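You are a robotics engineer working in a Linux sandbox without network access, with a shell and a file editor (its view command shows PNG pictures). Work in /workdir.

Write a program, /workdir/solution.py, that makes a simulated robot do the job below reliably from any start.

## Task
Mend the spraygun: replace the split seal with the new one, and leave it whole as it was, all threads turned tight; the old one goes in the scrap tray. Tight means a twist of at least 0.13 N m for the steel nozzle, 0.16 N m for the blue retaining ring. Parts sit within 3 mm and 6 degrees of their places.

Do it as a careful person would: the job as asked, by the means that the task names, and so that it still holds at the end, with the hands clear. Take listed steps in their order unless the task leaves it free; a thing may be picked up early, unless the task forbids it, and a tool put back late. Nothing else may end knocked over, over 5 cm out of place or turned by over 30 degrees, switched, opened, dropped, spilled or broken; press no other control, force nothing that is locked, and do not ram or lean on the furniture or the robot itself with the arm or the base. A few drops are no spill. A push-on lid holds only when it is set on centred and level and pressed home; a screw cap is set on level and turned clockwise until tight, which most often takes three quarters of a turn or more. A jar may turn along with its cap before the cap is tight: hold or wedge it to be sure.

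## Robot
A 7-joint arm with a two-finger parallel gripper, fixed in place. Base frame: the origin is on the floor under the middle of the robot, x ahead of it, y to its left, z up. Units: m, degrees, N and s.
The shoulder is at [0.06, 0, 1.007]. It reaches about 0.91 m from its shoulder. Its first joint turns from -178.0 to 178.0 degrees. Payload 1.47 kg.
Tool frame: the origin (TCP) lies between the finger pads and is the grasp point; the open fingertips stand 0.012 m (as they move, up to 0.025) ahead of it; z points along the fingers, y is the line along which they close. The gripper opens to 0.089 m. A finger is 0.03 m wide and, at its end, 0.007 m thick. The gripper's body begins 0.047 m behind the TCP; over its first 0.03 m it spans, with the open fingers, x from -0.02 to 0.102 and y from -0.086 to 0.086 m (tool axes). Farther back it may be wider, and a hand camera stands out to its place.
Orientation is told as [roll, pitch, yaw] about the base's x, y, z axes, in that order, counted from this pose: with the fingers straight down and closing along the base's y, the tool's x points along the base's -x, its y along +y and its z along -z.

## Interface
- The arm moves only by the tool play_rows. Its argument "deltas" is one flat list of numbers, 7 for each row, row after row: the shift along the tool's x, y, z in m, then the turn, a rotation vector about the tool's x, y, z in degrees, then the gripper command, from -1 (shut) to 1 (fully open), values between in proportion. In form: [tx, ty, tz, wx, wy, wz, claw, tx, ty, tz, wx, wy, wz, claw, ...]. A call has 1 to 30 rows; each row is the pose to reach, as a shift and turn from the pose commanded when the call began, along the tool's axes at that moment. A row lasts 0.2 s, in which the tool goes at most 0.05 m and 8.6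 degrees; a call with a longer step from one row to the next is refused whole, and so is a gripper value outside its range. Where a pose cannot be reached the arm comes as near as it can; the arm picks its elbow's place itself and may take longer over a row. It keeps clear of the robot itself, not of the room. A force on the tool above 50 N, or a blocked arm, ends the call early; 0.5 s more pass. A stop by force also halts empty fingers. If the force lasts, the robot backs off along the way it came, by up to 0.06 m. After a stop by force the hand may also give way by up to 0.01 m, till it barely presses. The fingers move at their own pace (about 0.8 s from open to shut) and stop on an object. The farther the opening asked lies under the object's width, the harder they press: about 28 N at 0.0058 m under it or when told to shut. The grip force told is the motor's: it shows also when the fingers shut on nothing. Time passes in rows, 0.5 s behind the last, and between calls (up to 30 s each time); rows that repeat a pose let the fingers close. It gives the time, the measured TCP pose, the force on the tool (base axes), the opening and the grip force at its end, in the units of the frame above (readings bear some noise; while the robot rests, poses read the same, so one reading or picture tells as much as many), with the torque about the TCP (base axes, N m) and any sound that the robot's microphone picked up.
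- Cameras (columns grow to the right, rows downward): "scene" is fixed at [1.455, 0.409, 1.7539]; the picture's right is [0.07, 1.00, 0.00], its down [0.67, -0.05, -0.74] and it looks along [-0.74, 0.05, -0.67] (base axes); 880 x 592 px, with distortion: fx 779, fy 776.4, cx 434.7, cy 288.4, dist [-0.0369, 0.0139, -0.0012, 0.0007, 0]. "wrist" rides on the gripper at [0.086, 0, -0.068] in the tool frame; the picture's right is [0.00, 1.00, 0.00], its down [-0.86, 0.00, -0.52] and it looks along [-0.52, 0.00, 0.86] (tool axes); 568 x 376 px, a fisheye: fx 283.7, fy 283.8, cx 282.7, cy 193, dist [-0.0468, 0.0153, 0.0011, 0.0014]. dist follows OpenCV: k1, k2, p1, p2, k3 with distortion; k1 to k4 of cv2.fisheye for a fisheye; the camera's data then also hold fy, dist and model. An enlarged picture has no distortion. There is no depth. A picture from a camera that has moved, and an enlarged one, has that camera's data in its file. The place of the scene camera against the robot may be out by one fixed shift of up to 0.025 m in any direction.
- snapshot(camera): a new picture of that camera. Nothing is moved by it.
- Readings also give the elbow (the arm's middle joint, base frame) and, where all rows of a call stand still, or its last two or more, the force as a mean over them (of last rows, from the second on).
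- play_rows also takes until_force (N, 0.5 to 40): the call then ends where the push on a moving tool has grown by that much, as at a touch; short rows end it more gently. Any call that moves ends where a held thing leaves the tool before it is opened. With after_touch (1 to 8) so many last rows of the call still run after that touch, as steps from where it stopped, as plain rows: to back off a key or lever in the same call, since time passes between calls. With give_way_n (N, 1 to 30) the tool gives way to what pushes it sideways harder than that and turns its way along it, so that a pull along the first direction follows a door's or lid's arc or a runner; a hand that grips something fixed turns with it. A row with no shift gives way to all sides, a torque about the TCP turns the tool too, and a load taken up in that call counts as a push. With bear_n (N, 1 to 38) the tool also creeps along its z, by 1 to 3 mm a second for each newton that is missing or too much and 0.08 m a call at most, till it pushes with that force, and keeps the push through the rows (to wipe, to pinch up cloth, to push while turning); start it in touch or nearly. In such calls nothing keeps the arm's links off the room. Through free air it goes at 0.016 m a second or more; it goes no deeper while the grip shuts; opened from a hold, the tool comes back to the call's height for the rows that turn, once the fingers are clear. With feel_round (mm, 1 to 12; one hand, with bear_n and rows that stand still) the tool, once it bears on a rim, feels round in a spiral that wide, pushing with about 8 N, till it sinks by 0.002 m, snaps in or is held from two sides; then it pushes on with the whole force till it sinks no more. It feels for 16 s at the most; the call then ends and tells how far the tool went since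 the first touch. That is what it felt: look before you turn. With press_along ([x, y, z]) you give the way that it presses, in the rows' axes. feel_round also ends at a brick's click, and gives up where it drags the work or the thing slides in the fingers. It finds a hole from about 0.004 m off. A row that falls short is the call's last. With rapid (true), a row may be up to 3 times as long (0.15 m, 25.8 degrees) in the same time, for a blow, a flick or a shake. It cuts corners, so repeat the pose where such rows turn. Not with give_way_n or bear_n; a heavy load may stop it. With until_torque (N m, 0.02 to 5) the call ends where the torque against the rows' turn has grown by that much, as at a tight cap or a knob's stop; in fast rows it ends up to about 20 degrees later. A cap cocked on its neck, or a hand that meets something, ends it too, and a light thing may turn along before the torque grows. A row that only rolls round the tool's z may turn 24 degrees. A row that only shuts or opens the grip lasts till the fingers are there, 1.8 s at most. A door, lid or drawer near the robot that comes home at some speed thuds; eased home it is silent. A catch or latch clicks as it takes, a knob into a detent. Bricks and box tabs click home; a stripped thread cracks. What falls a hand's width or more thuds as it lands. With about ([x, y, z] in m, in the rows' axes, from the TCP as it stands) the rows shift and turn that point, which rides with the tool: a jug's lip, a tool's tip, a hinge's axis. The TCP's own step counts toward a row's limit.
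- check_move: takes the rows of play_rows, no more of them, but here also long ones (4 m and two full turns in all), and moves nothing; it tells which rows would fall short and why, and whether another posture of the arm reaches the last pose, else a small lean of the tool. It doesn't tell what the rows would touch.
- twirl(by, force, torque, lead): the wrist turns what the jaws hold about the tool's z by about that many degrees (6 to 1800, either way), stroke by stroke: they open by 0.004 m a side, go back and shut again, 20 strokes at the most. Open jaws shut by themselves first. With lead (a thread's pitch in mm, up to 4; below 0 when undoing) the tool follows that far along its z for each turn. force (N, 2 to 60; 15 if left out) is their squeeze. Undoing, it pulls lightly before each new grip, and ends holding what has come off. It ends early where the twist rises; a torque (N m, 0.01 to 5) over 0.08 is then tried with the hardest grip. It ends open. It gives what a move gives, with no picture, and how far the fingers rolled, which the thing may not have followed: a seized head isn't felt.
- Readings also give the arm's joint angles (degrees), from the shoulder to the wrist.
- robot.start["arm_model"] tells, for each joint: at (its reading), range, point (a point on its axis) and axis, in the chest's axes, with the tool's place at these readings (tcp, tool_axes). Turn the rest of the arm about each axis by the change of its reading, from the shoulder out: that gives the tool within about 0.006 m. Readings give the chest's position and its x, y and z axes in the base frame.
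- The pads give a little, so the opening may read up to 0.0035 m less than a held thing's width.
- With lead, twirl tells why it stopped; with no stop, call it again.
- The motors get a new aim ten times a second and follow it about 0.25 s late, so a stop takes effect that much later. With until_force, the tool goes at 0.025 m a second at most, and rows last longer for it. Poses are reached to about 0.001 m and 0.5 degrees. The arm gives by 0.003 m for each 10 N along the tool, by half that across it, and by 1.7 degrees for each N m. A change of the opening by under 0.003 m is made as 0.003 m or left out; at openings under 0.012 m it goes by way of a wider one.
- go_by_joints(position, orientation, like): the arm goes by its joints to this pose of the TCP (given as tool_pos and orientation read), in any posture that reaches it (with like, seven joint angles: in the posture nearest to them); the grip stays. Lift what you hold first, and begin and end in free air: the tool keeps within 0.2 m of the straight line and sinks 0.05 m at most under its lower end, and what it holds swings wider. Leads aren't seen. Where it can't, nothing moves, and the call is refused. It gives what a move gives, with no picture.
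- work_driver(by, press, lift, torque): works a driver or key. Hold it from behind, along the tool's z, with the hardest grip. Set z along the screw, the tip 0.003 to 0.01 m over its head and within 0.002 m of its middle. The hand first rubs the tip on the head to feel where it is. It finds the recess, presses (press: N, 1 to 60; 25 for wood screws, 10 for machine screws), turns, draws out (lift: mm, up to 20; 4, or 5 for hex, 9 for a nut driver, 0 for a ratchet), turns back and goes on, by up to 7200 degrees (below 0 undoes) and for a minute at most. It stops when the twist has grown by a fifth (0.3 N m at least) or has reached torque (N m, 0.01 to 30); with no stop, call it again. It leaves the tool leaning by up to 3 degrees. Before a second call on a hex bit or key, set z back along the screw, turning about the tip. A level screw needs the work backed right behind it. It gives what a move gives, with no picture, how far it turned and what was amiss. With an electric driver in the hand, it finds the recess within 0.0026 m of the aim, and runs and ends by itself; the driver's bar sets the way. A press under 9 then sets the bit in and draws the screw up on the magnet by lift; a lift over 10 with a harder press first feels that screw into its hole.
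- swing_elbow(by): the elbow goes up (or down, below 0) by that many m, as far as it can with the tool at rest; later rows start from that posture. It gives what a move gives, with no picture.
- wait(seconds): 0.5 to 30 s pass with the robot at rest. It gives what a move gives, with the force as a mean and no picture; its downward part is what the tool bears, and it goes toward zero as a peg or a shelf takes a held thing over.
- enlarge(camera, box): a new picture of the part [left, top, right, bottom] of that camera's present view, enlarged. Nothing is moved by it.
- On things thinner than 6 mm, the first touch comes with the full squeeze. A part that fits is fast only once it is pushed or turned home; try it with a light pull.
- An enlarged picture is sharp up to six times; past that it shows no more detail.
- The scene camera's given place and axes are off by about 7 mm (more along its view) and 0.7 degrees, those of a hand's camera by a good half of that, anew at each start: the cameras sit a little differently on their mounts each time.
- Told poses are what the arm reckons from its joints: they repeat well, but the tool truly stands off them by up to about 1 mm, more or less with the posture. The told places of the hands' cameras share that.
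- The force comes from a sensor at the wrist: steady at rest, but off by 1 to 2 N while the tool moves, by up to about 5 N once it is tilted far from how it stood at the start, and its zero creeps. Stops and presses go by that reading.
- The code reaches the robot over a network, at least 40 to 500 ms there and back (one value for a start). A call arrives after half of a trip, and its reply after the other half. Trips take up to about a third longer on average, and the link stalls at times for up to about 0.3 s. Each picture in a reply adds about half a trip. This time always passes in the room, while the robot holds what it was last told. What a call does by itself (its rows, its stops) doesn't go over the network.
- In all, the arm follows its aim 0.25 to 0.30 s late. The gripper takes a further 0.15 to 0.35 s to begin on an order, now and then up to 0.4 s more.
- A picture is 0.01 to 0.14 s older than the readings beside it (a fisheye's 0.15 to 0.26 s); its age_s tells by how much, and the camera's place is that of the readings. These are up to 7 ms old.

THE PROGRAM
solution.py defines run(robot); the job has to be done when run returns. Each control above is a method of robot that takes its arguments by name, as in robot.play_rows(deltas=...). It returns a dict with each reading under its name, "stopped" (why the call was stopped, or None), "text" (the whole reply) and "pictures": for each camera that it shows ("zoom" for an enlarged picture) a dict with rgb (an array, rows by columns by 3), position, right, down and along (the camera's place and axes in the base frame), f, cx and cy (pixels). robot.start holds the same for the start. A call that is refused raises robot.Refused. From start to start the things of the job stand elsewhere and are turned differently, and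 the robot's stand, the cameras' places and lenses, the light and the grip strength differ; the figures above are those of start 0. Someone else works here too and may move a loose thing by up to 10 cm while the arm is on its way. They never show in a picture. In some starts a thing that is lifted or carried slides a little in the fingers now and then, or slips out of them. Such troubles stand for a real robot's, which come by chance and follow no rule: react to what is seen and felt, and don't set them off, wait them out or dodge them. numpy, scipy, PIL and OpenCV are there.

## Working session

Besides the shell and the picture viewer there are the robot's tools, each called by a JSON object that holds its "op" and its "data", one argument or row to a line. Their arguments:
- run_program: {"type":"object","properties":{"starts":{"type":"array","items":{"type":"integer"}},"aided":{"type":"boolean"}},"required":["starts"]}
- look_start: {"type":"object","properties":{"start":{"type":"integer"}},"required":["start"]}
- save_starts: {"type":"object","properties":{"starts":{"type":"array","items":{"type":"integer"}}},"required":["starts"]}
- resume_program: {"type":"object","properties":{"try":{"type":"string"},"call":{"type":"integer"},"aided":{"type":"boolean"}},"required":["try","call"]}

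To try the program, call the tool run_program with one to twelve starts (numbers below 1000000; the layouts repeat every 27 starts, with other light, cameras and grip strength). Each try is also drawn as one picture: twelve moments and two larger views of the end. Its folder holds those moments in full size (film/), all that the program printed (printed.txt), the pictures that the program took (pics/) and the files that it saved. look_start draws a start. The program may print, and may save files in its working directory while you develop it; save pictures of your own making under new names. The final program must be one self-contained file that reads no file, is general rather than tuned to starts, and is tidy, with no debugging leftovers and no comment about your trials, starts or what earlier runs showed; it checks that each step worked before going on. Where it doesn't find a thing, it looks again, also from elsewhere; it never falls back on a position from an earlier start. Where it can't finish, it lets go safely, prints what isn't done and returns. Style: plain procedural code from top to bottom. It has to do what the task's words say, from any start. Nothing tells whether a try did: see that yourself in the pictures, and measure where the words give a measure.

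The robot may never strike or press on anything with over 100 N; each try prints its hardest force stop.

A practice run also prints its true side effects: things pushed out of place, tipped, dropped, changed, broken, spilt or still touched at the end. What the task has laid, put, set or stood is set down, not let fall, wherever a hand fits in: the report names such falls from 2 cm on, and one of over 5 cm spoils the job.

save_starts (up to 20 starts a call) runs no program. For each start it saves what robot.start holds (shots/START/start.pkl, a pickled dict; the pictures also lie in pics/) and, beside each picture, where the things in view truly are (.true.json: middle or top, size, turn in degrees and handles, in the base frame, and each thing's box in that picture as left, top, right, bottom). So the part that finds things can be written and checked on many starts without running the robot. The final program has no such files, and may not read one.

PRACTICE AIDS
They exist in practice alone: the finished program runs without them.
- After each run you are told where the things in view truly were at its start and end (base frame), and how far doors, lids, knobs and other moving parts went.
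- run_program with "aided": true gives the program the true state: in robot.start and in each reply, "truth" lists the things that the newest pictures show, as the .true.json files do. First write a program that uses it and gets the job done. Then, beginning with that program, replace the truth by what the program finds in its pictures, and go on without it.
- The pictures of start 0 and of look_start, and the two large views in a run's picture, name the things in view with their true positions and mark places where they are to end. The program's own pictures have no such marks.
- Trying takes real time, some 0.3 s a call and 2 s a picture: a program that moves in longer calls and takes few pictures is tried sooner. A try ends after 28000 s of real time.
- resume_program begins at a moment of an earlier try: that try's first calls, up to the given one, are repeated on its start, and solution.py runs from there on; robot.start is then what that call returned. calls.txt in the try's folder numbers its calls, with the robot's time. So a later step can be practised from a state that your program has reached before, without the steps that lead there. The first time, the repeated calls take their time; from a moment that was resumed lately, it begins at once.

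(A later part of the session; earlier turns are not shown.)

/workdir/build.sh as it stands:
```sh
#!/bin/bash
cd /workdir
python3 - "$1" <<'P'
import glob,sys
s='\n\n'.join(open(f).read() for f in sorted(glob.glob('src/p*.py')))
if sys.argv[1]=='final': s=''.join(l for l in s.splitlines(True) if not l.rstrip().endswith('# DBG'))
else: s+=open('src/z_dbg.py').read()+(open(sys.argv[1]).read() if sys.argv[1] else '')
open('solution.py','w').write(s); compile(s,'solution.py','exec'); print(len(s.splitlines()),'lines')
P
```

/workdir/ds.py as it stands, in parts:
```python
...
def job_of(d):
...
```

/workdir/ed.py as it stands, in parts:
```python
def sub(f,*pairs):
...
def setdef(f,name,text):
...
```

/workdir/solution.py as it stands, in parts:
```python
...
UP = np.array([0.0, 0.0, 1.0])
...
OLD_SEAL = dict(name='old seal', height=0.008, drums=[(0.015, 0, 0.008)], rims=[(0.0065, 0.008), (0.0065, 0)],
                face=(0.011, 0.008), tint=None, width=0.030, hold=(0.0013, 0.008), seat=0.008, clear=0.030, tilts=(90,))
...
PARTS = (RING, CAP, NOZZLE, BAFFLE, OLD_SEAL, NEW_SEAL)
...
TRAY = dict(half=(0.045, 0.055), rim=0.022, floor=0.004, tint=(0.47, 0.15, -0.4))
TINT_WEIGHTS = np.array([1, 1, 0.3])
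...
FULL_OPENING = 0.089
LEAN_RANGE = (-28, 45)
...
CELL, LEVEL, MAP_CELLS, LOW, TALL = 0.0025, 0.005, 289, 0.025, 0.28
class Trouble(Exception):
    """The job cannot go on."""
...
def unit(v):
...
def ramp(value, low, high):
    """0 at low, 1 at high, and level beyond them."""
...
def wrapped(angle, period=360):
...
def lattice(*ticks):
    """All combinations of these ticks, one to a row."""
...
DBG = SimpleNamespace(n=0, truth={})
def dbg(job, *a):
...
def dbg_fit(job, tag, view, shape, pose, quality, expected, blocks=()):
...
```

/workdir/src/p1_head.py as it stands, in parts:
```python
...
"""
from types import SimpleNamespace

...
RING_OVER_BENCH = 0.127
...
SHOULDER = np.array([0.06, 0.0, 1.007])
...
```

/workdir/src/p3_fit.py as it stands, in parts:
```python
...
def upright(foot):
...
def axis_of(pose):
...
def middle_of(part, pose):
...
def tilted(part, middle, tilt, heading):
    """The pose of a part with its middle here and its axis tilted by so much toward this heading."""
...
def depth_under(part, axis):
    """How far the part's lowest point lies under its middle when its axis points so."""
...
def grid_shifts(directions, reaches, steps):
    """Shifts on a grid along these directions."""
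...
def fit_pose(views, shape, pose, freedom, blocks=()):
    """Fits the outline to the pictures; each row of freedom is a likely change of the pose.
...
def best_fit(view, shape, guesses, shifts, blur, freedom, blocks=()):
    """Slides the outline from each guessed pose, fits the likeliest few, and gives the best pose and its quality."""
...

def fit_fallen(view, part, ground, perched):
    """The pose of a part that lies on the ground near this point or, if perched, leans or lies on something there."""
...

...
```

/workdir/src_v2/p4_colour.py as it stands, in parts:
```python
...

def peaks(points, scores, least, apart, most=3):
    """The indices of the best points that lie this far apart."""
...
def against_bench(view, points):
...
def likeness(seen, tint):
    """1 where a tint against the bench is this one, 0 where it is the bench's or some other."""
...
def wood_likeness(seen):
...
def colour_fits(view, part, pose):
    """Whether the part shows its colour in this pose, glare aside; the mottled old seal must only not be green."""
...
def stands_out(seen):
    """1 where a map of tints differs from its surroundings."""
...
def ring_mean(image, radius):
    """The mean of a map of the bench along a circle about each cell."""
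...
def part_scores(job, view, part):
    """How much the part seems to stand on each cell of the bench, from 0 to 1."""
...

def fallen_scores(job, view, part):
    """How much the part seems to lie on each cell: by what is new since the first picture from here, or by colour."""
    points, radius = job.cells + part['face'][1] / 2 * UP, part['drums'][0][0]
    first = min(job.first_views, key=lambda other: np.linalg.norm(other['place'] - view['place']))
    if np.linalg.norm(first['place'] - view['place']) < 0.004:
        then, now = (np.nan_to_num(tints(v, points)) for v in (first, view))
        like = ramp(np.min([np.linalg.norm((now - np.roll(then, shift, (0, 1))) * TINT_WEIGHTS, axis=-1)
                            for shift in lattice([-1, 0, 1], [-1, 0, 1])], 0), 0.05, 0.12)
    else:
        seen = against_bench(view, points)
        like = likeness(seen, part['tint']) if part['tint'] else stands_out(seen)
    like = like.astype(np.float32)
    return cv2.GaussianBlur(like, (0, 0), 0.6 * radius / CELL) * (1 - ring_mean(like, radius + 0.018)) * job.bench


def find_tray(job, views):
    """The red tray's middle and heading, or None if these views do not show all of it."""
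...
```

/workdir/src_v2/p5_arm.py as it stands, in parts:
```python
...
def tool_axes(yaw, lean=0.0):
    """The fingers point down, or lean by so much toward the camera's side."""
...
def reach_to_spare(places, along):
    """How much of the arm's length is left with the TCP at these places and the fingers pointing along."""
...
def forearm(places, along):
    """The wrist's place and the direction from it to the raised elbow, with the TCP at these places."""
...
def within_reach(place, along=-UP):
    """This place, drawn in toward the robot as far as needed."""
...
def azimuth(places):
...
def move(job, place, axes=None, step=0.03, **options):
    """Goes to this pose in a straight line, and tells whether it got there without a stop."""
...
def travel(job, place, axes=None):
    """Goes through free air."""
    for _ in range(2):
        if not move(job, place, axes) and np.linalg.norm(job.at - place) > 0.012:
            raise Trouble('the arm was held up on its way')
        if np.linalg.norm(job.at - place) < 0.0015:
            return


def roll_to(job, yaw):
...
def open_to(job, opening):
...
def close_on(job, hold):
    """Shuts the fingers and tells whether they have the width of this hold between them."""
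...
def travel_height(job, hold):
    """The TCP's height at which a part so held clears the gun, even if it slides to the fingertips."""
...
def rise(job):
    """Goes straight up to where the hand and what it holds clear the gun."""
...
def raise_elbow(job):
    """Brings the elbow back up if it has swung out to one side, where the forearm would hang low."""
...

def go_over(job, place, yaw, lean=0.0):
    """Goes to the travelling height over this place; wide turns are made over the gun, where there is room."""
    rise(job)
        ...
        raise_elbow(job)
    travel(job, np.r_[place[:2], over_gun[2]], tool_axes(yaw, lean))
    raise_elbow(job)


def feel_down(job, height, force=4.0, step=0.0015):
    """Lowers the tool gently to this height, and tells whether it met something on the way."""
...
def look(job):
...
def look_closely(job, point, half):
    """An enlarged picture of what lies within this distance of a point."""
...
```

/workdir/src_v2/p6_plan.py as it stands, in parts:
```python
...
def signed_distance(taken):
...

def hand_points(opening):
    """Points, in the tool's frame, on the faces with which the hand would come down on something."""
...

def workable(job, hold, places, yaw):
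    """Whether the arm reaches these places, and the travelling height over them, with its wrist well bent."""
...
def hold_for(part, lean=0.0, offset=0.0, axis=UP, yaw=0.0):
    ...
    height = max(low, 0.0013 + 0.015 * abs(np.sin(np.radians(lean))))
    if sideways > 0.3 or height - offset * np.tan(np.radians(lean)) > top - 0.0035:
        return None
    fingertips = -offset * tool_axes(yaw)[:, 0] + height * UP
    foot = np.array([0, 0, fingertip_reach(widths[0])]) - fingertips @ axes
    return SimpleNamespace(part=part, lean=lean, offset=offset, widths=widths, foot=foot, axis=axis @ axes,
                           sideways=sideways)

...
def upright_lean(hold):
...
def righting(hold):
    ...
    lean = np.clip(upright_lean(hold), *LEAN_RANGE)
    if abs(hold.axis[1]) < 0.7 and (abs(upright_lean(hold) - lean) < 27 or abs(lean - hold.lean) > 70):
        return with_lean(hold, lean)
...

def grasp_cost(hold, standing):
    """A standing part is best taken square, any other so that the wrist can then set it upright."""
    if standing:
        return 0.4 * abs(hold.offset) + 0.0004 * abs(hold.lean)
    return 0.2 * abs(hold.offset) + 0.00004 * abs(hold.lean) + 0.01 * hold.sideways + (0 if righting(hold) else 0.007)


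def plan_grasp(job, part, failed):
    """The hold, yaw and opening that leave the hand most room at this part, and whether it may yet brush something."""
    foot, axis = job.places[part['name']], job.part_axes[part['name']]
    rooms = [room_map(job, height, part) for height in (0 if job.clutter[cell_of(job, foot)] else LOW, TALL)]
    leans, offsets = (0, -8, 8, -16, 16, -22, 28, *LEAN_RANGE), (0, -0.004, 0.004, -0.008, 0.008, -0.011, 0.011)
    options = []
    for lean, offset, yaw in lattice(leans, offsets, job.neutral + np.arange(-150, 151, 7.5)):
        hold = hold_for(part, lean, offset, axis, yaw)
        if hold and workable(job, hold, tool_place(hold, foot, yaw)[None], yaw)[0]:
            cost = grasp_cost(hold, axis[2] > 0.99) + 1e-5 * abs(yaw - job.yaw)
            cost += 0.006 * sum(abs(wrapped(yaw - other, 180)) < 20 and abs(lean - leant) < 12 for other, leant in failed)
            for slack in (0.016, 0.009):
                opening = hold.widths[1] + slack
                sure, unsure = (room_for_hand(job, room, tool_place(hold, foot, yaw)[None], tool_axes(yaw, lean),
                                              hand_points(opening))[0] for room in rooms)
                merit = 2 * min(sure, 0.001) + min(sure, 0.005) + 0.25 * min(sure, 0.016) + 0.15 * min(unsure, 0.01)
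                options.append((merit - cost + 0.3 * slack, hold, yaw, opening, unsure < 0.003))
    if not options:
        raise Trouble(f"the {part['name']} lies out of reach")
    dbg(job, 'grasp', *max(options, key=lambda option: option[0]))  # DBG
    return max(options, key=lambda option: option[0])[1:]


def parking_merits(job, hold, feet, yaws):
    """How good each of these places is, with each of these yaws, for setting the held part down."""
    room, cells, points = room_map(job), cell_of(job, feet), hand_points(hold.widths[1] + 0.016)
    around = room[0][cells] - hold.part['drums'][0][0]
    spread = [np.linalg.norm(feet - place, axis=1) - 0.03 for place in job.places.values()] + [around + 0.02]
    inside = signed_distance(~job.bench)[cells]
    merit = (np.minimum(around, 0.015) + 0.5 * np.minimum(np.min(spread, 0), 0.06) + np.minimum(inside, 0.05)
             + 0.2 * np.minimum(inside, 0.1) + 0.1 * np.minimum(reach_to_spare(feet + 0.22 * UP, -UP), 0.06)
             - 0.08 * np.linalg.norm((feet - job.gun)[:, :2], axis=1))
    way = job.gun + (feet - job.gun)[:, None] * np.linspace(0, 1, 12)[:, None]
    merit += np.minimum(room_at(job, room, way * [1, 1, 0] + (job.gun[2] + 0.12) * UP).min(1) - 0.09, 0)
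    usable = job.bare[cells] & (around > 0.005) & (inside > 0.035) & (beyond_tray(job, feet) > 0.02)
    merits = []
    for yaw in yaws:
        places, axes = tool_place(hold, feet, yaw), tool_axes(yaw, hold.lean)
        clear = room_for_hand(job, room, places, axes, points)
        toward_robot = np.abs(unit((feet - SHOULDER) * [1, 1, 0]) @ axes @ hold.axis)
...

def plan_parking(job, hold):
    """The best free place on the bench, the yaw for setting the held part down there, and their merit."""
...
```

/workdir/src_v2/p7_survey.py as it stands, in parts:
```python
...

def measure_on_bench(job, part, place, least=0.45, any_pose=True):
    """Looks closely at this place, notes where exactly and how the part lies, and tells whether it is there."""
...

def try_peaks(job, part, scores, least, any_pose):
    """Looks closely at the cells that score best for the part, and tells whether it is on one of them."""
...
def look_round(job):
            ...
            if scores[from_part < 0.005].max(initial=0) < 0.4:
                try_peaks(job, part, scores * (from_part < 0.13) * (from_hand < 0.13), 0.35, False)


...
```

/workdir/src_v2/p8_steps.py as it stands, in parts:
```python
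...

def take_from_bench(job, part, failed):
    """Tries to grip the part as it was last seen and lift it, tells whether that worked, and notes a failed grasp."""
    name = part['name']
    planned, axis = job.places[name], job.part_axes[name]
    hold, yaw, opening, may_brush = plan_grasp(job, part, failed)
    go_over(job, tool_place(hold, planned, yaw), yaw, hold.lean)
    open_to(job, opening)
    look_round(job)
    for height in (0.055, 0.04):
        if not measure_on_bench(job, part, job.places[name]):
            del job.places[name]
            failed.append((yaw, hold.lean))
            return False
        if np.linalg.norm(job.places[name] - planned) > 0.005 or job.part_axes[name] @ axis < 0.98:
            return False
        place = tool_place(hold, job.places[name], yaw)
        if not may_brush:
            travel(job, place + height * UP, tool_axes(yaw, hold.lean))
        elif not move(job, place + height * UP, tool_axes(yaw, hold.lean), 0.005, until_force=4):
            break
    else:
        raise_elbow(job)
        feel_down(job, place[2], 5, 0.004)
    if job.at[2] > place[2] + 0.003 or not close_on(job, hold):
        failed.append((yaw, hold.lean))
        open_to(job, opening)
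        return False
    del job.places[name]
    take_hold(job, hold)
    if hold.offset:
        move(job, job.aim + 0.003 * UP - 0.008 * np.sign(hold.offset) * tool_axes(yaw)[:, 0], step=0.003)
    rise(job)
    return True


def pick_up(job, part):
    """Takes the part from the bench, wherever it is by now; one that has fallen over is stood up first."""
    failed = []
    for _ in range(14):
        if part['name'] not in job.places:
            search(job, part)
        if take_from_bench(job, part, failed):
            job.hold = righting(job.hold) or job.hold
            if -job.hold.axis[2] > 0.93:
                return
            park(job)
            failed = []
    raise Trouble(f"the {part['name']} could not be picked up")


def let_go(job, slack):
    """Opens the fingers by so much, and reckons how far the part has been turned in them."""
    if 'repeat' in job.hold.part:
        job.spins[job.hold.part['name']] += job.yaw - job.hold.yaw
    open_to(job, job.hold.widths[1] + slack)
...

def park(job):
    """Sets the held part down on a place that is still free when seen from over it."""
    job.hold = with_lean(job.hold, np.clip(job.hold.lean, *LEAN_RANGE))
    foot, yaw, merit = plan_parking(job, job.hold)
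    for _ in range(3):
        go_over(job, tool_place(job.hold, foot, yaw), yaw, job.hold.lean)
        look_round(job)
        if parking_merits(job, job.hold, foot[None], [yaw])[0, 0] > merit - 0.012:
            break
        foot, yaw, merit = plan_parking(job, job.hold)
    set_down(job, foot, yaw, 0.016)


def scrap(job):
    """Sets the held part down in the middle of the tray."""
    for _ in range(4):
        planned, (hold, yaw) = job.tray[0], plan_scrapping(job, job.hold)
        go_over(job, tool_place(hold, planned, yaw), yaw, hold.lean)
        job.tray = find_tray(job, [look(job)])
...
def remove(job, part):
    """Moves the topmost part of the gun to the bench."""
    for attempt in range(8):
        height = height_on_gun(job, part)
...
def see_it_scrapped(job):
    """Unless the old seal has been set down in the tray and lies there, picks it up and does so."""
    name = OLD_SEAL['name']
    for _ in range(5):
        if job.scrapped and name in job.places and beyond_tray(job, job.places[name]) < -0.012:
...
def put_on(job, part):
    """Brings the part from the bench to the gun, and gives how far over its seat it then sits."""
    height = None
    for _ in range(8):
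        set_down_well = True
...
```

View /workdir/v/a.png

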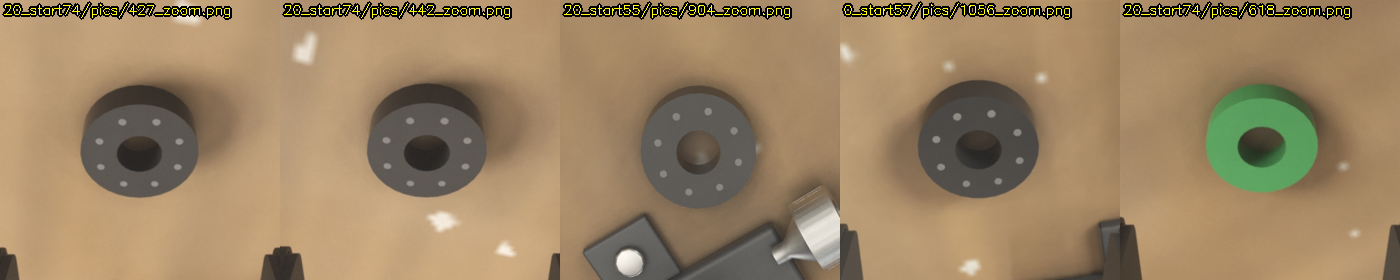

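```bash
cd /workdir && python3 - <<'E'
from ed import *
setdef('p3_fit.py','fit_fallen','''
def fit_fallen(view, part, ground, perched, last_axis, blocks):
    """The pose of a part that lies on the ground near this point or, if perched, leans or lies on something there.

    Where the picture does not tell a lying part's two ends apart, its last known axis does."""
    attitudes = [(tilt, heading) for tilt in part['tilts'] for heading in range(0, 360 if tilt < 180 else 1, 10)]
    attitudes += [(0, 0)] + [(16, heading) for heading in range(0, 360 * perched, 45)]
    middle = ground + part['face'][1] / 2 * UP
    upward = (view['place'] - middle) / (view['place'] - middle)[2]
    heights = [depth_under(part, axis_of(tilted(part, middle, *attitude))) for attitude in attitudes]
    guesses = [tilted(part, middle + upward * (ground[2] + height - middle[2]), *attitude)
               for attitude, height in zip(attitudes, heights)]
    shifts, blur = grid_shifts(np.eye(3)[:2], (0.015, 0.015), (0.001, 0.001)), 0.0005
    freedom = np.diag([0.003, 0.003, 0.0002, 0.04, 0.04])
    if perched:
        shifts, blur = np.vstack([shifts[::2] + upward * height for height in (0.001, 0.009, 0.022)]), 0.0007
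        freedom = np.diag([0.003, 0.003, 0.002, 0.08, 0.08])
    pose, quality = best_fit(view, part, guesses, shifts, blur, freedom, blocks)
    if abs(axis_of(pose)[2]) < 0.3:
        turned = np.r_[pose[:3] + part['height'] * axis_of(pose), pose[3:] - np.pi * unit(pose[3:])]
        turned, better = fit_pose([view], part, turned, freedom, blocks)
        if better + 0.06 * last_axis @ axis_of(turned) > quality:
            return turned, better
    return pose, quality
''')
setdef('p4_colour.py','fallen_scores','''
def fallen_scores(job, view, part):
    """How much the part seems to lie on each cell: by what is new since the first picture from here, or by colour."""
    points, radius = job.cells + part['face'][1] / 2 * UP, part['drums'][0][0]
    first = min(job.first_views, key=lambda other: np.linalg.norm(other['place'] - view['place']))
    seen = against_bench(view, points)
    if np.linalg.norm(first['place'] - view['place']) < 0.004:
        then, now = np.nan_to_num(against_bench(first, points)), np.nan_to_num(seen)
        change = np.min([np.linalg.norm((now - np.roll(then, shift, (0, 1))) * TINT_WEIGHTS, axis=-1)
                         for shift in lattice([-1, 0, 1], [-1, 0, 1])], 0)
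        like = ramp(change, 0.05, 0.12) * (1 - 0.6 * wood_likeness(now)) * (1 - likeness(now, TRAY['tint']))
    else:
        like = likeness(seen, part['tint']) if part['tint'] else stands_out(seen)
    like = like.astype(np.float32)
    return cv2.GaussianBlur(like, (0, 0), 0.6 * radius / CELL) * (1 - ring_mean(like, radius + 0.018)) * job.bench
''')
sub('p4_colour.py',"def peaks(points, scores, least, apart, most=3):","def peaks(points, scores, least, apart, most=4):")
sub('p5_arm.py',
'''def go_over(job, place, yaw, lean=0.0):
    """Goes to the travelling height over this place; wide turns are made over the gun, where there is room."""''',
'''def creep(job, place, axes):
    """Goes where the hand may brush something, and tells whether the way was free."""
    return move(job, place, axes, 0.005, until_force=4)


def go_over(job, place, yaw, lean=0.0, go=travel):
    """Goes to the travelling height over this place; wide turns are made over the gun, where there is room."""''',
'''    travel(job, np.r_[place[:2], over_gun[2]], tool_axes(yaw, lean))
    raise_elbow(job)
''','''    axes = tool_axes(yaw, lean)
    arrived = go(job, within_reach(np.r_[place[:2], over_gun[2]], axes[:, 2]), axes)
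    raise_elbow(job)
    return arrived
''',
'''    """Goes through free air."""
    for _ in range(2):
        if not move(job, place, axes) and np.linalg.norm(job.at - place) > 0.012:
            raise Trouble('the arm was held up on its way')
        if np.linalg.norm(job.at - place) < 0.0015:
            return
''','''    """Goes through free air."""
    for _ in range(2):
        if not move(job, place, axes) and np.linalg.norm(job.at - place) > 0.012:
            raise Trouble('the arm was held up on its way')
        if np.linalg.norm(job.at - place) < 0.0015:
            break
    return True
''')
setdef('p6_plan.py','workable','''
def workable(job, hold, places, yaw, headroom=None):
    """Whether the arm, its wrist well bent, reaches these places and this far, or the travelling height, over them."""
    along = tool_axes(yaw, hold.lean)[:, 2]
    above = places + headroom * UP if headroom else places * [1, 1, 0] + travel_height(job, hold) * UP
    twist = wrapped(azimuth(places) - 180 - job.neutral) + job.neutral - yaw
    bent = np.minimum(forearm(places, along)[1] @ along, forearm(above, along)[1] @ along) > -0.96
    return (reach_to_spare(above, along) > 0) & (np.abs(twist) < 150 - 0.3 * abs(hold.lean)) & bent


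def way_from_gun(job, places):
    """Points at the travelling height on the way from the gun to each of these places."""
    way = job.gun + (places - job.gun)[..., None, :] * np.linspace(0, 1, 12)[:, None]
    return way * [1, 1, 0] + travel_height(job, None) * UP
''')
sub('p6_plan.py',
'''    if sideways > 0.3 or height - offset * np.tan(np.radians(lean)) > top - 0.0035:
        return None
''','''    overlap = top - height + offset * np.tan(np.radians(lean))
    if sideways > 0.3 or overlap < 0.0035:
        return None
''',
'''                           sideways=sideways)''','''                           sideways=sideways, overlap=overlap)''',
"(abs(upright_lean(hold) - lean) < 27 or","(abs(upright_lean(hold) - lean) < 36 or")
setdef('p6_plan.py','grasp_cost','''
def grasp_cost(hold, standing):
    """A standing part is best taken square, any other so that the wrist can then set it upright."""
    shallow, upright_hold = 3 * max(0.0055 - hold.overlap, 0), righting(hold)
    if standing:
        return shallow + 0.4 * abs(hold.offset) + 0.0004 * abs(hold.lean)
    askew = 0.0001 * min(abs(upright_lean(hold) - upright_hold.lean), 40) if upright_hold else 0.011
    return shallow + 0.2 * abs(hold.offset) + 0.00004 * abs(hold.lean) + 0.01 * hold.sideways + askew
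''')
setdef('p6_plan.py','plan_grasp','''
def plan_grasp(job, part, failed):
    """The hold, yaw and opening that leave the hand most room at this part, and whether it may yet brush something."""
    foot, axis = job.places[part['name']], job.part_axes[part['name']]
    low, tall = (room_map(job, height, part) for height in (0 if job.clutter[cell_of(job, foot)] else LOW, TALL))
    leans, offsets = (0, -8, 8, -16, 16, -22, 28, *LEAN_RANGE), (0, -0.004, 0.004, -0.008, 0.008, -0.011, 0.011)
    options = []
    for lean, offset, yaw in lattice(leans, offsets, job.neutral + np.arange(-150, 151, 7.5)):
        hold, axes = hold_for(part, lean, offset, axis, yaw), tool_axes(yaw, lean)
        place = tool_place(hold, foot, yaw)[None] if hold else None
        if not hold or not workable(job, hold, place, yaw, 0.06)[0]:
            continue
        cost = grasp_cost(hold, axis[2] > 0.99) + 1e-5 * abs(yaw - job.yaw) + 0.002 * ~workable(job, hold, place, yaw)[0]
        cost += 0.006 * sum(abs(wrapped(yaw - other, 180)) < 20 and abs(lean - leant) < 12 for other, leant in failed)
        on_the_way = room_for_hand(job, tall, way_from_gun(job, place[0])[6:], axes, hand_points(FULL_OPENING)).min()
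        for slack in (0.016, 0.009):
            opening = hold.widths[1] + slack
            sure, unsure = (room_for_hand(job, room, place, axes, hand_points(opening))[0] for room in (low, tall))
            unsure = min(unsure, on_the_way)
            merit = 2 * min(sure, 0.001) + min(sure, 0.005) + 0.25 * min(sure, 0.016)
            merit += 0.15 * min(unsure, 0.01) + 0.2 * min(unsure, 0)
            options.append((merit - cost + 0.3 * slack, hold, yaw, opening, unsure < 0.003))
    if not options:
        raise Trouble(f"the {part['name']} lies out of reach")
    dbg(job, 'grasp', *max(options, key=lambda option: option[0]))  # DBG
    return max(options, key=lambda option: option[0])[1:]


def room_to_stand_up(job, room, part, axis, feet):
    """The room that the hand would have, at each of these places, for standing up a part that lies along this axis."""
    rooms, flat = [], unit(axis * [1, 1, 0])
    for lean, turn in ((-16, 180), (28, 0)):
        yaw = job.neutral + wrapped(np.degrees(np.arctan2(flat[1], flat[0])) + turn - job.neutral)
        hold = hold_for(part, lean, 0, flat, yaw)
        places = tool_place(hold, feet, yaw)
        clear = room_for_hand(job, room, places, tool_axes(yaw, lean), hand_points(part['width'] + 0.018))
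        rooms.append(np.where(workable(job, hold, places, yaw), clear, -0.02))
    return np.max(rooms, 0)
''')
setdef('p6_plan.py','parking_merits','''
def parking_merits(job, room, hold, feet, yaws):
    """How good each of these places is, with each of these yaws, for setting the held part down."""
    cells, points = cell_of(job, feet), hand_points(hold.widths[1] + 0.016)
    around = room[0][cells] - hold.part['drums'][0][0]
    spread = [np.linalg.norm(feet - place, axis=1) - 0.03 for place in job.places.values()] + [around + 0.02]
    inside = signed_distance(~job.bench)[cells]
    merit = (np.minimum(around, 0.015) + 0.5 * np.minimum(np.min(spread, 0), 0.06) + np.minimum(inside, 0.05)
             + 0.2 * np.minimum(inside, 0.1) + 0.1 * np.minimum(reach_to_spare(feet + 0.22 * UP, -UP), 0.06)
             - 0.08 * np.linalg.norm((feet - job.gun)[:, :2], axis=1)
             + np.minimum(room_at(job, room, way_from_gun(job, feet)).min(1) - 0.09, 0))
    usable = job.bare[cells] & (around > 0.005) & (inside > 0.035) & (beyond_tray(job, feet) > 0.02)
    merits = []
    for yaw in yaws:
        places, axes = tool_place(hold, feet, yaw), tool_axes(yaw, hold.lean)
        clear, axis = room_for_hand(job, room, places, axes, points), axes @ hold.axis
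        if abs(axis[2]) < 0.8:
            clear = np.minimum(clear, room_to_stand_up(job, room, hold.part, axis, feet))
        roomy = 2 * np.minimum(clear, 0.008) + np.minimum(clear, 0.025) - 2e-5 * abs(yaw - job.yaw)
        merits.append(np.where(usable & workable(job, hold, places, yaw), merit + roomy, -1))
    return np.array(merits)
''')
setdef('p6_plan.py','plan_parking','''
def free_places(job, centre, radius):
    feet = job.cells[::4, ::4][job.bare[::4, ::4]]
    return feet[np.linalg.norm((feet - centre)[:, :2], axis=1) < radius]


def plan_parking(job, hold):
    """The best free place on the bench, the yaw for setting the held part down there, and their merit."""
    feet, yaws = free_places(job, job.gun, 0.27), job.neutral + np.arange(-150, 151, 20.0)
    merits = parking_merits(job, room_map(job), hold, feet, yaws)
    yaw, spot = np.unravel_index(merits.argmax(), merits.shape)
    if merits.max() < -0.1:
        raise Trouble('there is no free place on the bench')
    dbg(job, 'parking', hold, feet[spot], yaws[yaw], merits.max())  # DBG
    return feet[spot], yaws[yaw], merits.max()


def low_way(job, room, hold, foot, yaw):
    """Poses of the tool that carry the held part close over the bench to this place; None if there is no room."""
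    lean = np.degrees(np.arcsin(job.aim_axes[2, 0]))
    start = job.aim + job.aim_axes @ with_lean(hold, lean).foot
    far = np.linalg.norm((foot - start)[:2])
    start[2] = max(start[2], foot[2] + 0.05 * (far > 0.03))
    count = 3 * int(1 + max(far / 0.03, abs(yaw - job.yaw) / 15, abs(hold.lean - lean) / 15))
    poses, rooms = [], []
    for share in np.linspace(0, 1, count + 1):
        leaning, turned = with_lean(hold, lean + share * (hold.lean - lean)), job.yaw + share * (yaw - job.yaw)
        under = start + share * (foot - start) * [1, 1, 0]
        place, axes = tool_place(leaning, under, turned), tool_axes(turned, leaning.lean)
        poses.append((place, axes))
        rooms.append(min(room_for_hand(job, room, place[None], axes, hand_points(hold.widths[1]))[0],
                         room_at(job, room, under) - hold.part['drums'][0][0]))
        if rooms[-1] < np.clip(rooms[0], 0, 0.008) or not workable(job, leaning, place[None], turned, 0.001)[0]:
            return None
    return poses[::3]


def plan_low_parking(job, hold, least_merit):
    """A place nearby, a yaw and a low way there, for a part that has just been lifted off the bench; or None."""
    room, feet, yaws = room_map(job), free_places(job, job.aim, 0.16), job.yaw + np.arange(-135, 136, 15.0)
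    if not len(feet):
        return None
    merits = parking_merits(job, room, hold, feet, yaws)
    effort = 0.2 * np.linalg.norm((feet - job.aim)[:, :2], axis=1) + 1e-4 * np.abs(yaws - job.yaw)[:, None]
    good = np.argwhere(merits > least_merit)
    order = good[np.argsort((effort - merits)[merits > least_merit])]
    for yaw, spot in [*order[:20], *order[20::len(order) // 100 + 1]]:
        way = low_way(job, room, hold, feet[spot], yaws[yaw])
        if way:
            dbg(job, 'parking low', hold, feet[spot], yaws[yaw], merits[yaw, spot], len(way))  # DBG
            return feet[spot], yaws[yaw], way
    return None
''')
sub('p6_plan.py','''def hand_points(opening):''','''def in_plain_view(job, view, part):
    """The cells on which the gun, the tray's rim and the other parts would not hide the middle of this part."""
    heights, middle = height_map(job, 0, part), part['face'][1] / 2
    points = job.cells + middle * UP
    upward = (view['place'] - points) / (view['place'] - points)[..., 2:]
    return ~np.any([heights[cell_of(job, points + upward * (height - middle))] > height
                    for height in np.arange(0.014, 0.19, 0.008)], 0)


def hand_points(opening):''')
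setdef('p7_survey.py','measure_on_bench','''
def fit_on_bench(job, part, place, any_pose=True):
    """Looks closely at this place, and gives the view, the part's likeliest pose there and how well that fits."""
    view, ground = look_closely(job, place + part['face'][1] / 2 * UP, part['drums'][0][0] + 0.022), ground_at(job, place)
    others = [(other, job.places[other['name']]) for other in PARTS if other is not part and other['name'] in job.places]
    blocks = [(foot + other['face'][1] / 2 * UP, np.eye(3), np.array([0.42 * other['width']] * 2 + [other['face'][1] / 2]))
              for other, foot in others if np.linalg.norm(foot - place) < 0.06]
    shifts = grid_shifts(np.eye(3)[:2], (0.009, 0.009), (0.0007, 0.0007))
    pose, quality = best_fit(view, part, [upright(ground)], shifts, 0.0005, np.diag([0.003, 0.003, 0.0004, 0, 0])[:3], blocks)
    quality *= colour_fits(view, part, pose)
    for perched in (False, True):
        if any_pose and quality < 0.85:
            fallen, better = fit_fallen(view, part, ground, perched, job.part_axes.get(part['name'], UP), blocks)
            dbg(job, 'FALLEN', round(quality, 2), round(better, 2), middle_of(part, fallen), axis_of(fallen).round(2))  # DBG
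            if better > max(quality + 0.1, 0.62) and colour_fits(view, part, fallen):
                pose, quality = fallen, better
    dbg_fit(job, 'bench ' + part['name'], view, part, pose, quality, place, blocks)  # DBG
    return SimpleNamespace(view=view, pose=pose, quality=quality)


def note_place(job, part, fit, least):
    """Notes where and how the part lies if the fit is this good, and tells whether it is."""
    if fit is None or fit.quality < least:
        return False
    axis = UP if axis_of(fit.pose)[2] > 0.99 else axis_of(fit.pose)
    job.places[part['name']] = middle_of(part, fit.pose) - depth_under(part, axis) * UP
    job.part_axes[part['name']] = axis
    if axis is UP:
        note_spin(job, [fit.view], part, fit.pose)
    return True


def measure_on_bench(job, part, place):
    """Notes where exactly and how the part lies at this place, and tells whether it is there."""
    return note_place(job, part, fit_on_bench(job, part, place), 0.45)
''')
setdef('p7_survey.py','try_peaks','''
def likely_places(job, view, part, scores, least):
    """The cells in plain view that score best for the part."""
    cells = job.cells.reshape(-1, 3)
    return cells[peaks(cells, (scores * in_plain_view(job, view, part)).ravel(), least, 0.03)]
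''')
sub('p7_survey.py',
'''                try_peaks(job, part, scores * (from_part < 0.13) * (from_hand < 0.13), 0.35, False)
''','''                for place in likely_places(job, view, part, scores * (from_part < 0.13) * (from_hand < 0.13), 0.35):
                    if note_place(job, part, fit_on_bench(job, part, place, False), 0.6):
                        break
''')
setdef('p7_survey.py','search','''
def sightings(job, part):
    """Close looks at one likely place after another, from where the hand is and then from all round."""
    view = look(job)
    for place in likely_places(job, view, part, part_scores(job, view, part), 0.35):
        yield fit_on_bench(job, part, place, False)
    for view in lookouts(job):
        scores = np.maximum(fallen_scores(job, view, part), 0.7 * part_scores(job, view, part))
        for place in likely_places(job, view, part, scores, 0.25):
            yield fit_on_bench(job, part, place)


def search(job, part, doubts=()):
    """Finds a part that stands or lies somewhere on the bench; doubts are places where it was looked for in vain."""
    job.places.pop(part['name'], None)
    rise(job)
    open_to(job, FULL_OPENING)
    best, best_merit = None, 0
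    for fit in sightings(job, part):
        merit = fit.quality * 0.8 ** sum(np.linalg.norm((middle_of(part, fit.pose) - place)[:2]) < 0.015 for place in doubts)
        if fit.quality > 0.62 and merit > best_merit:
            best, best_merit = fit, merit
        if best_merit > 0.78:
            break
    if not note_place(job, part, best, 0.62):
        raise Trouble(f"the {part['name']} was not found")
''')
setdef('p8_steps.py','take_from_bench','''
def take_from_bench(job, part, failed):
    """Tries to grip the part as it was last seen and lift it, tells whether that worked, and notes a failed grasp."""
    name = part['name']
    planned, axis = job.places[name], job.part_axes[name]
    hold, yaw, opening, may_brush = plan_grasp(job, part, failed)
    go, place = creep if may_brush else travel, tool_place(hold, planned, yaw)
    free = go_over(job, place, yaw, hold.lean, go)
    open_to(job, opening)
    look_round(job)
    for height in (0.055, 0.04):
        if free and not measure_on_bench(job, part, job.places[name]):
            del job.places[name]
            free = False
        if free and (np.linalg.norm(job.places[name] - planned) > 0.005 or job.part_axes[name] @ axis < 0.98):
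            return False
        if free:
            place = tool_place(hold, job.places[name], yaw)
            free = go(job, place + height * UP, tool_axes(yaw, hold.lean))
    if free:
        raise_elbow(job)
        feel_down(job, place[2], 5, 0.004)
    if job.at[2] > place[2] + 0.003 or not close_on(job, hold):
        failed.append((yaw, hold.lean))
        open_to(job, opening)
        return False
    del job.places[name]
    take_hold(job, hold)
    if hold.offset:
        move(job, job.aim + 0.003 * UP - 0.008 * np.sign(hold.offset) * tool_axes(yaw)[:, 0], step=0.003)
    travel(job, job.aim + 0.024 * UP)
    return True
''')
setdef('p8_steps.py','pick_up','''
def pick_up(job, part):
    """Takes the part from the bench, wherever it is by now; one that has fallen over is stood up first."""
    failed, doubts = [], []
    for _ in range(20):
        if part['name'] not in job.places:
            search(job, part, doubts)
        place = job.places[part['name']]
        if take_from_bench(job, part, failed):
            job.hold = righting(job.hold) or job.hold
            if -job.hold.axis[2] > 0.93:
                rise(job)
                return
            park(job)
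            failed, doubts = [], []
        elif part['name'] not in job.places:
            doubts.append(place)
    raise Trouble(f"the {part['name']} could not be picked up")
''')
sub('p8_steps.py',
'''    let_go(job, slack)
    travel(job, job.aim + 0.055 * UP)
''','''    job.part_axes[part['name']] = job.axes @ job.hold.axis
    let_go(job, slack)
    travel(job, job.aim + 0.055 * UP)
''',
"    for attempt in range(8):","    for attempt in range(12):",
"    height = None\n    for _ in range(8):","    height = None\n    for _ in range(12):",
"    name = OLD_SEAL['name']\n    for _ in range(5):","    name = OLD_SEAL['name']\n    for _ in range(12):")
setdef('p8_steps.py','park','''
def park(job):
    """Sets the held part down: nearby if it is still low, else on a place that is free when seen from over it."""
    job.hold = with_lean(job.hold, np.clip(job.hold.lean, *LEAN_RANGE))
    foot, yaw, merit = plan_parking(job, job.hold)
    nearby = plan_low_parking(job, job.hold, merit - 0.04) if job.aim[2] < job.gun[2] else None
    if nearby:
        foot, yaw, way = nearby
        for place, axes in way:
            travel(job, place, axes)
    for _ in range(0 if nearby else 3):
        go_over(job, tool_place(job.hold, foot, yaw), yaw, job.hold.lean)
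        look_round(job)
        if parking_merits(job, room_map(job), job.hold, foot[None], [yaw])[0, 0] > merit - 0.012:
            break
        foot, yaw, merit = plan_parking(job, job.hold)
    set_down(job, foot, yaw, 0.016)
''')
E
./build.sh && python3 -m pyflakes solution.py 2>&1 | head
```

```text
1700 lines
python3.13: No module named pyflakes
```

```bash
cd /workdir && python3 - <<'E'
from ed import *
setdef('p6_plan.py','room_to_stand_up','''
def room_for_next_grasp(job, room, part, axis, yaw, feet):
    """The room that the hand would have, at each of these places, to take up or right a part left with this axis."""
    if abs(axis[2]) > 0.8:
        settled, grasps = np.sign(axis[2]) * UP, [(0 if axis[2] > 0 else LEAN_RANGE[0], yaw)]
    else:
        settled, heading = unit(axis * [1, 1, 0]), np.degrees(np.arctan2(axis[1], axis[0]))
        grasps = [(lean, job.neutral + wrapped(heading + turn - job.neutral)) for lean, turn in ((-16, 180), (28, 0))]
    rooms = []
    for lean, turned in grasps:
        hold = hold_for(part, lean, 0, settled, turned)
        places = tool_place(hold, feet, turned)
        clear = room_for_hand(job, room, places, tool_axes(turned, lean), hand_points(hold.widths[1] + 0.016))
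        rooms.append(np.where(workable(job, hold, places, turned), clear, -0.02))
    return np.max(rooms, 0)
''')
sub('p6_plan.py','''        clear, axis = room_for_hand(job, room, places, axes, points), axes @ hold.axis
        if abs(axis[2]) < 0.8:
            clear = np.minimum(clear, room_to_stand_up(job, room, hold.part, axis, feet))
''','''        clear = np.minimum(room_for_hand(job, room, places, axes, points),
                           room_for_next_grasp(job, room, hold.part, axes @ hold.axis, yaw, feet))
''')
sub('p6_plan.py',"def hand_points(opening):","@lru_cache\ndef hand_points(opening):")
sub('p1_head.py',"from types import SimpleNamespace","from functools import lru_cache\nfrom types import SimpleNamespace")
E
cat > /tmp/t7.py <<'E'
import sys,time; sys.path.insert(0,'/workdir')
from ds import *
import vt; vt.dbg=lambda *a:None
rng=np.random.default_rng(int(sys.argv[1]))
for d in rng.choice(sorted(glob.glob('runs/020_*')),int(sys.argv[2])):
    job=job_of(d); job.hold=None
    part=PARTS[rng.choice([0,1,2,2,3,5])]; name=part['name']
    while True:
        p=job.gun+np.r_[rng.uniform(-.2,.2,2),-RING_OVER_BENCH]
        if job.bare[cell_of(job,p)] and room_map(job)[0][cell_of(job,p)]>part['drums'][0][0]: break
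    tilt=rng.choice(part['tilts']); axis=axis_of(tilted(part,p,tilt,rng.uniform(0,360)))
    print(d[-2:],name,'tilt',tilt,'gunframe',np.round(by_the_gun(job,p),2),'r',round(np.linalg.norm((p-SHOULDER)[:2]),2))
    job.yaw=job.neutral
    for k in range(5):
        job.places={**{n:q for n,q in job.places.items() if n!=name},name:p}; job.part_axes[name]=axis; t=time.time()
        try: hold,yaw,opening,brush=plan_grasp(job,part,[])
        except Trouble as e: print('  ',e); break
        t1=time.time(); del job.places[name]
        job.aim=tool_place(hold,p,yaw)+0.024*UP; job.aim_axes=tool_axes(yaw,hold.lean); job.yaw=yaw
        h=righting(hold) or hold
        msg=f'   grasp lean {hold.lean} off {hold.offset} brush {brush} -> {h.lean:.0f}'
        if -h.axis[2]>0.93: print(msg,'DONE'); break
        h=with_lean(h,np.clip(h.lean,*LEAN_RANGE)); foot,y2,merit=plan_parking(job,h); near=plan_low_parking(job,h,merit-0.04)
        if near: foot,y2,way=near
        a=tool_axes(y2,h.lean)@h.axis
        print(msg,'low' if near else 'HIGH','dist',round(np.linalg.norm(foot-p),3),'dyaw',round(y2-yaw),'tilt after',round(np.degrees(np.arccos(a[2]))),'t',round(t1-t,1),round(time.time()-t1,1))
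        p=foot; job.yaw=y2; axis=UP if a[2]>0.78 else -UP if a[2]<-0.85 else unit(a*[1,1,0])
E
OMP_NUM_THREADS=1 python3 /tmp/t7.py 1 14
```

```text
61 air cap tilt 131 gunframe [0.06 0.08] r 0.64
   grasp lean 16.0 off 0.0 brush False -> 16 low dist 0.019 dyaw 15 tilt after 131 t 2.4 2.5
   grasp lean -16.0 off 0.0 brush False -> 45 low dist 0.022 dyaw -60 tilt after 29 t 1.0 1.4
   grasp lean 0.0 off 0.0 brush False -> 0 DONE
62 nozzle tilt 90 gunframe [-0.04 -0.07] r 0.61
   grasp lean 45.0 off 0.008 brush True -> 45 low dist 0.106 dyaw 0 tilt after 90 t 0.9 1.6
   grasp lean -22.0 off 0.0 brush False -> 45 low dist 0.01 dyaw 0 tilt after 23 t 1.0 0.9
   grasp lean 0.0 off 0.0 brush False -> 0 DONE
69 baffle tilt 90 gunframe [ 0.12 -0.04] r 0.51
   grasp lean 0.0 off 0.004 brush False -> 0 low dist 0.051 dyaw 0 tilt after 90 t 1.1 1.8
   grasp lean -28.0 off 0.0 brush False -> 45 low dist 0.022 dyaw -60 tilt after 17 t 1.0 1.4
   grasp lean 0.0 off 0.0 brush False -> 0 DONE
74 retaining ring tilt 180 gunframe [0.05 0.08] r 0.73
   grasp lean -28.0 off 0.0 brush True -> 45 HIGH dist 0.19 dyaw 82 tilt after 107 t 1.3 1.5
   grasp lean -22.0 off 0.0 brush False -> 45 low dist 0.014 dyaw -15 tilt after 23 t 0.9 1.1
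   grasp lean 0.0 off 0.0 brush False -> 0 DONE
55 baffle tilt 90 gunframe [-0.05 -0.15] r 0.45
   grasp lean -22.0 off 0.0 brush False -> 45 low dist 0.021 dyaw 0 tilt after 23 t 1.1 1.0
   grasp lean 0.0 off 0.0 brush False -> 0 DONE
57 retaining ring tilt 90 gunframe [-0.09  0.15] r 0.72
   grasp lean 45.0 off 0.0 brush False -> -28 low dist 0.058 dyaw -45 tilt after 17 t 0.7 1.0
   grasp lean 0.0 off 0.0 brush False -> 0 DONE
69 retaining ring tilt 90 gunframe [-0.14  0.06] r 0.59
   grasp lean -28.0 off 0.0 brush False -> 45 low dist 0.081 dyaw 0 tilt after 17 t 1.3 1.0
   grasp lean 0.0 off 0.0 brush False -> 0 DONE
74 nozzle tilt 90 gunframe [0.09 0.1 ] r 0.74
   grasp lean 16.0 off 0.0 brush False -> 16 low dist 0.154 dyaw -15 tilt after 90 t 0.6 1.5
   grasp lean -22.0 off 0.0 brush False -> 45 low dist 0.158 dyaw -90 tilt after 23 t 0.9 1.3
   grasp lean 0.0 off 0.0 brush False -> 0 DONE
57 new seal tilt 90 gunframe [-0.19 -0.01] r 0.65
   grasp lean 45.0 off 0.008 brush False -> -28 low dist 0.148 dyaw 45 tilt after 23 t 0.7 0.9
   grasp lean 0.0 off 0.0 brush False -> 0 DONE
58 baffle tilt 90 gunframe [ 0.17 -0.01] r 0.48
   grasp lean 0.0 off 0.0 brush False -> 0 low dist 0.042 dyaw -15 tilt after 90 t 0.9 1.5
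   grasp lean -16.0 off 0.0 brush False -> 45 low dist 0.032 dyaw 90 tilt after 29 t 0.9 1.1
   grasp lean 0.0 off 0.0 brush False -> 0 DONE
69 nozzle tilt 90 gunframe [-0.15 -0.16] r 0.37
   grasp lean -22.0 off 0.0 brush False -> 45 low dist 0.059 dyaw 0 tilt after 23 t 0.9 1.1
   grasp lean 0.0 off 0.0 brush False -> 0 DONE
61 air cap tilt 131 gunframe [0.11 0.1 ] r 0.64
   grasp lean 0.0 off 0.0 brush False -> 0 low dist 0.056 dyaw 15 tilt after 131 t 0.8 1.5
   grasp lean -16.0 off 0.0 brush False -> 45 low dist 0.051 dyaw 0 tilt after 29 t 1.0 1.1
   grasp lean 0.0 off 0.0 brush False -> 0 DONE
58 air cap tilt 131 gunframe [-0.02  0.1 ] r 0.63
   grasp lean -8.0 off 0.0 brush False -> -8 low dist 0.037 dyaw 45 tilt after 131 t 0.9 1.7
   grasp lean -28.0 off 0.0 brush False -> 45 low dist 0.014 dyaw -15 tilt after 17 t 0.9 1.1
   grasp lean 0.0 off 0.0 brush False -> 0 DONE
69 new seal tilt 90 gunframe [-0.06 -0.11] r 0.41
   grasp lean -16.0 off 0.0 brush False -> 45 low dist 0.008 dyaw 0 tilt after 29 t 1.1 1.2
   grasp lean 0.0 off 0.0 brush False -> 0 DONE
```

```bash
cd /workdir && python3 - <<'E'
from ed import *
setdef('p6_plan.py','righting','''
def righting(hold):
    """The hold leant so that the part settles upright, or on its side if it was upside down; None if it cannot be."""
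    lean = np.clip(upright_lean(hold), *LEAN_RANGE)
    before, after = abs(upright_lean(hold) - hold.lean), abs(upright_lean(hold) - lean)
    return with_lean(hold, lean) if abs(hold.axis[1]) < 0.7 and after < (110 if before > 120 else 36) else None
''')
E
./build.sh
```

```text
1704 lines
```

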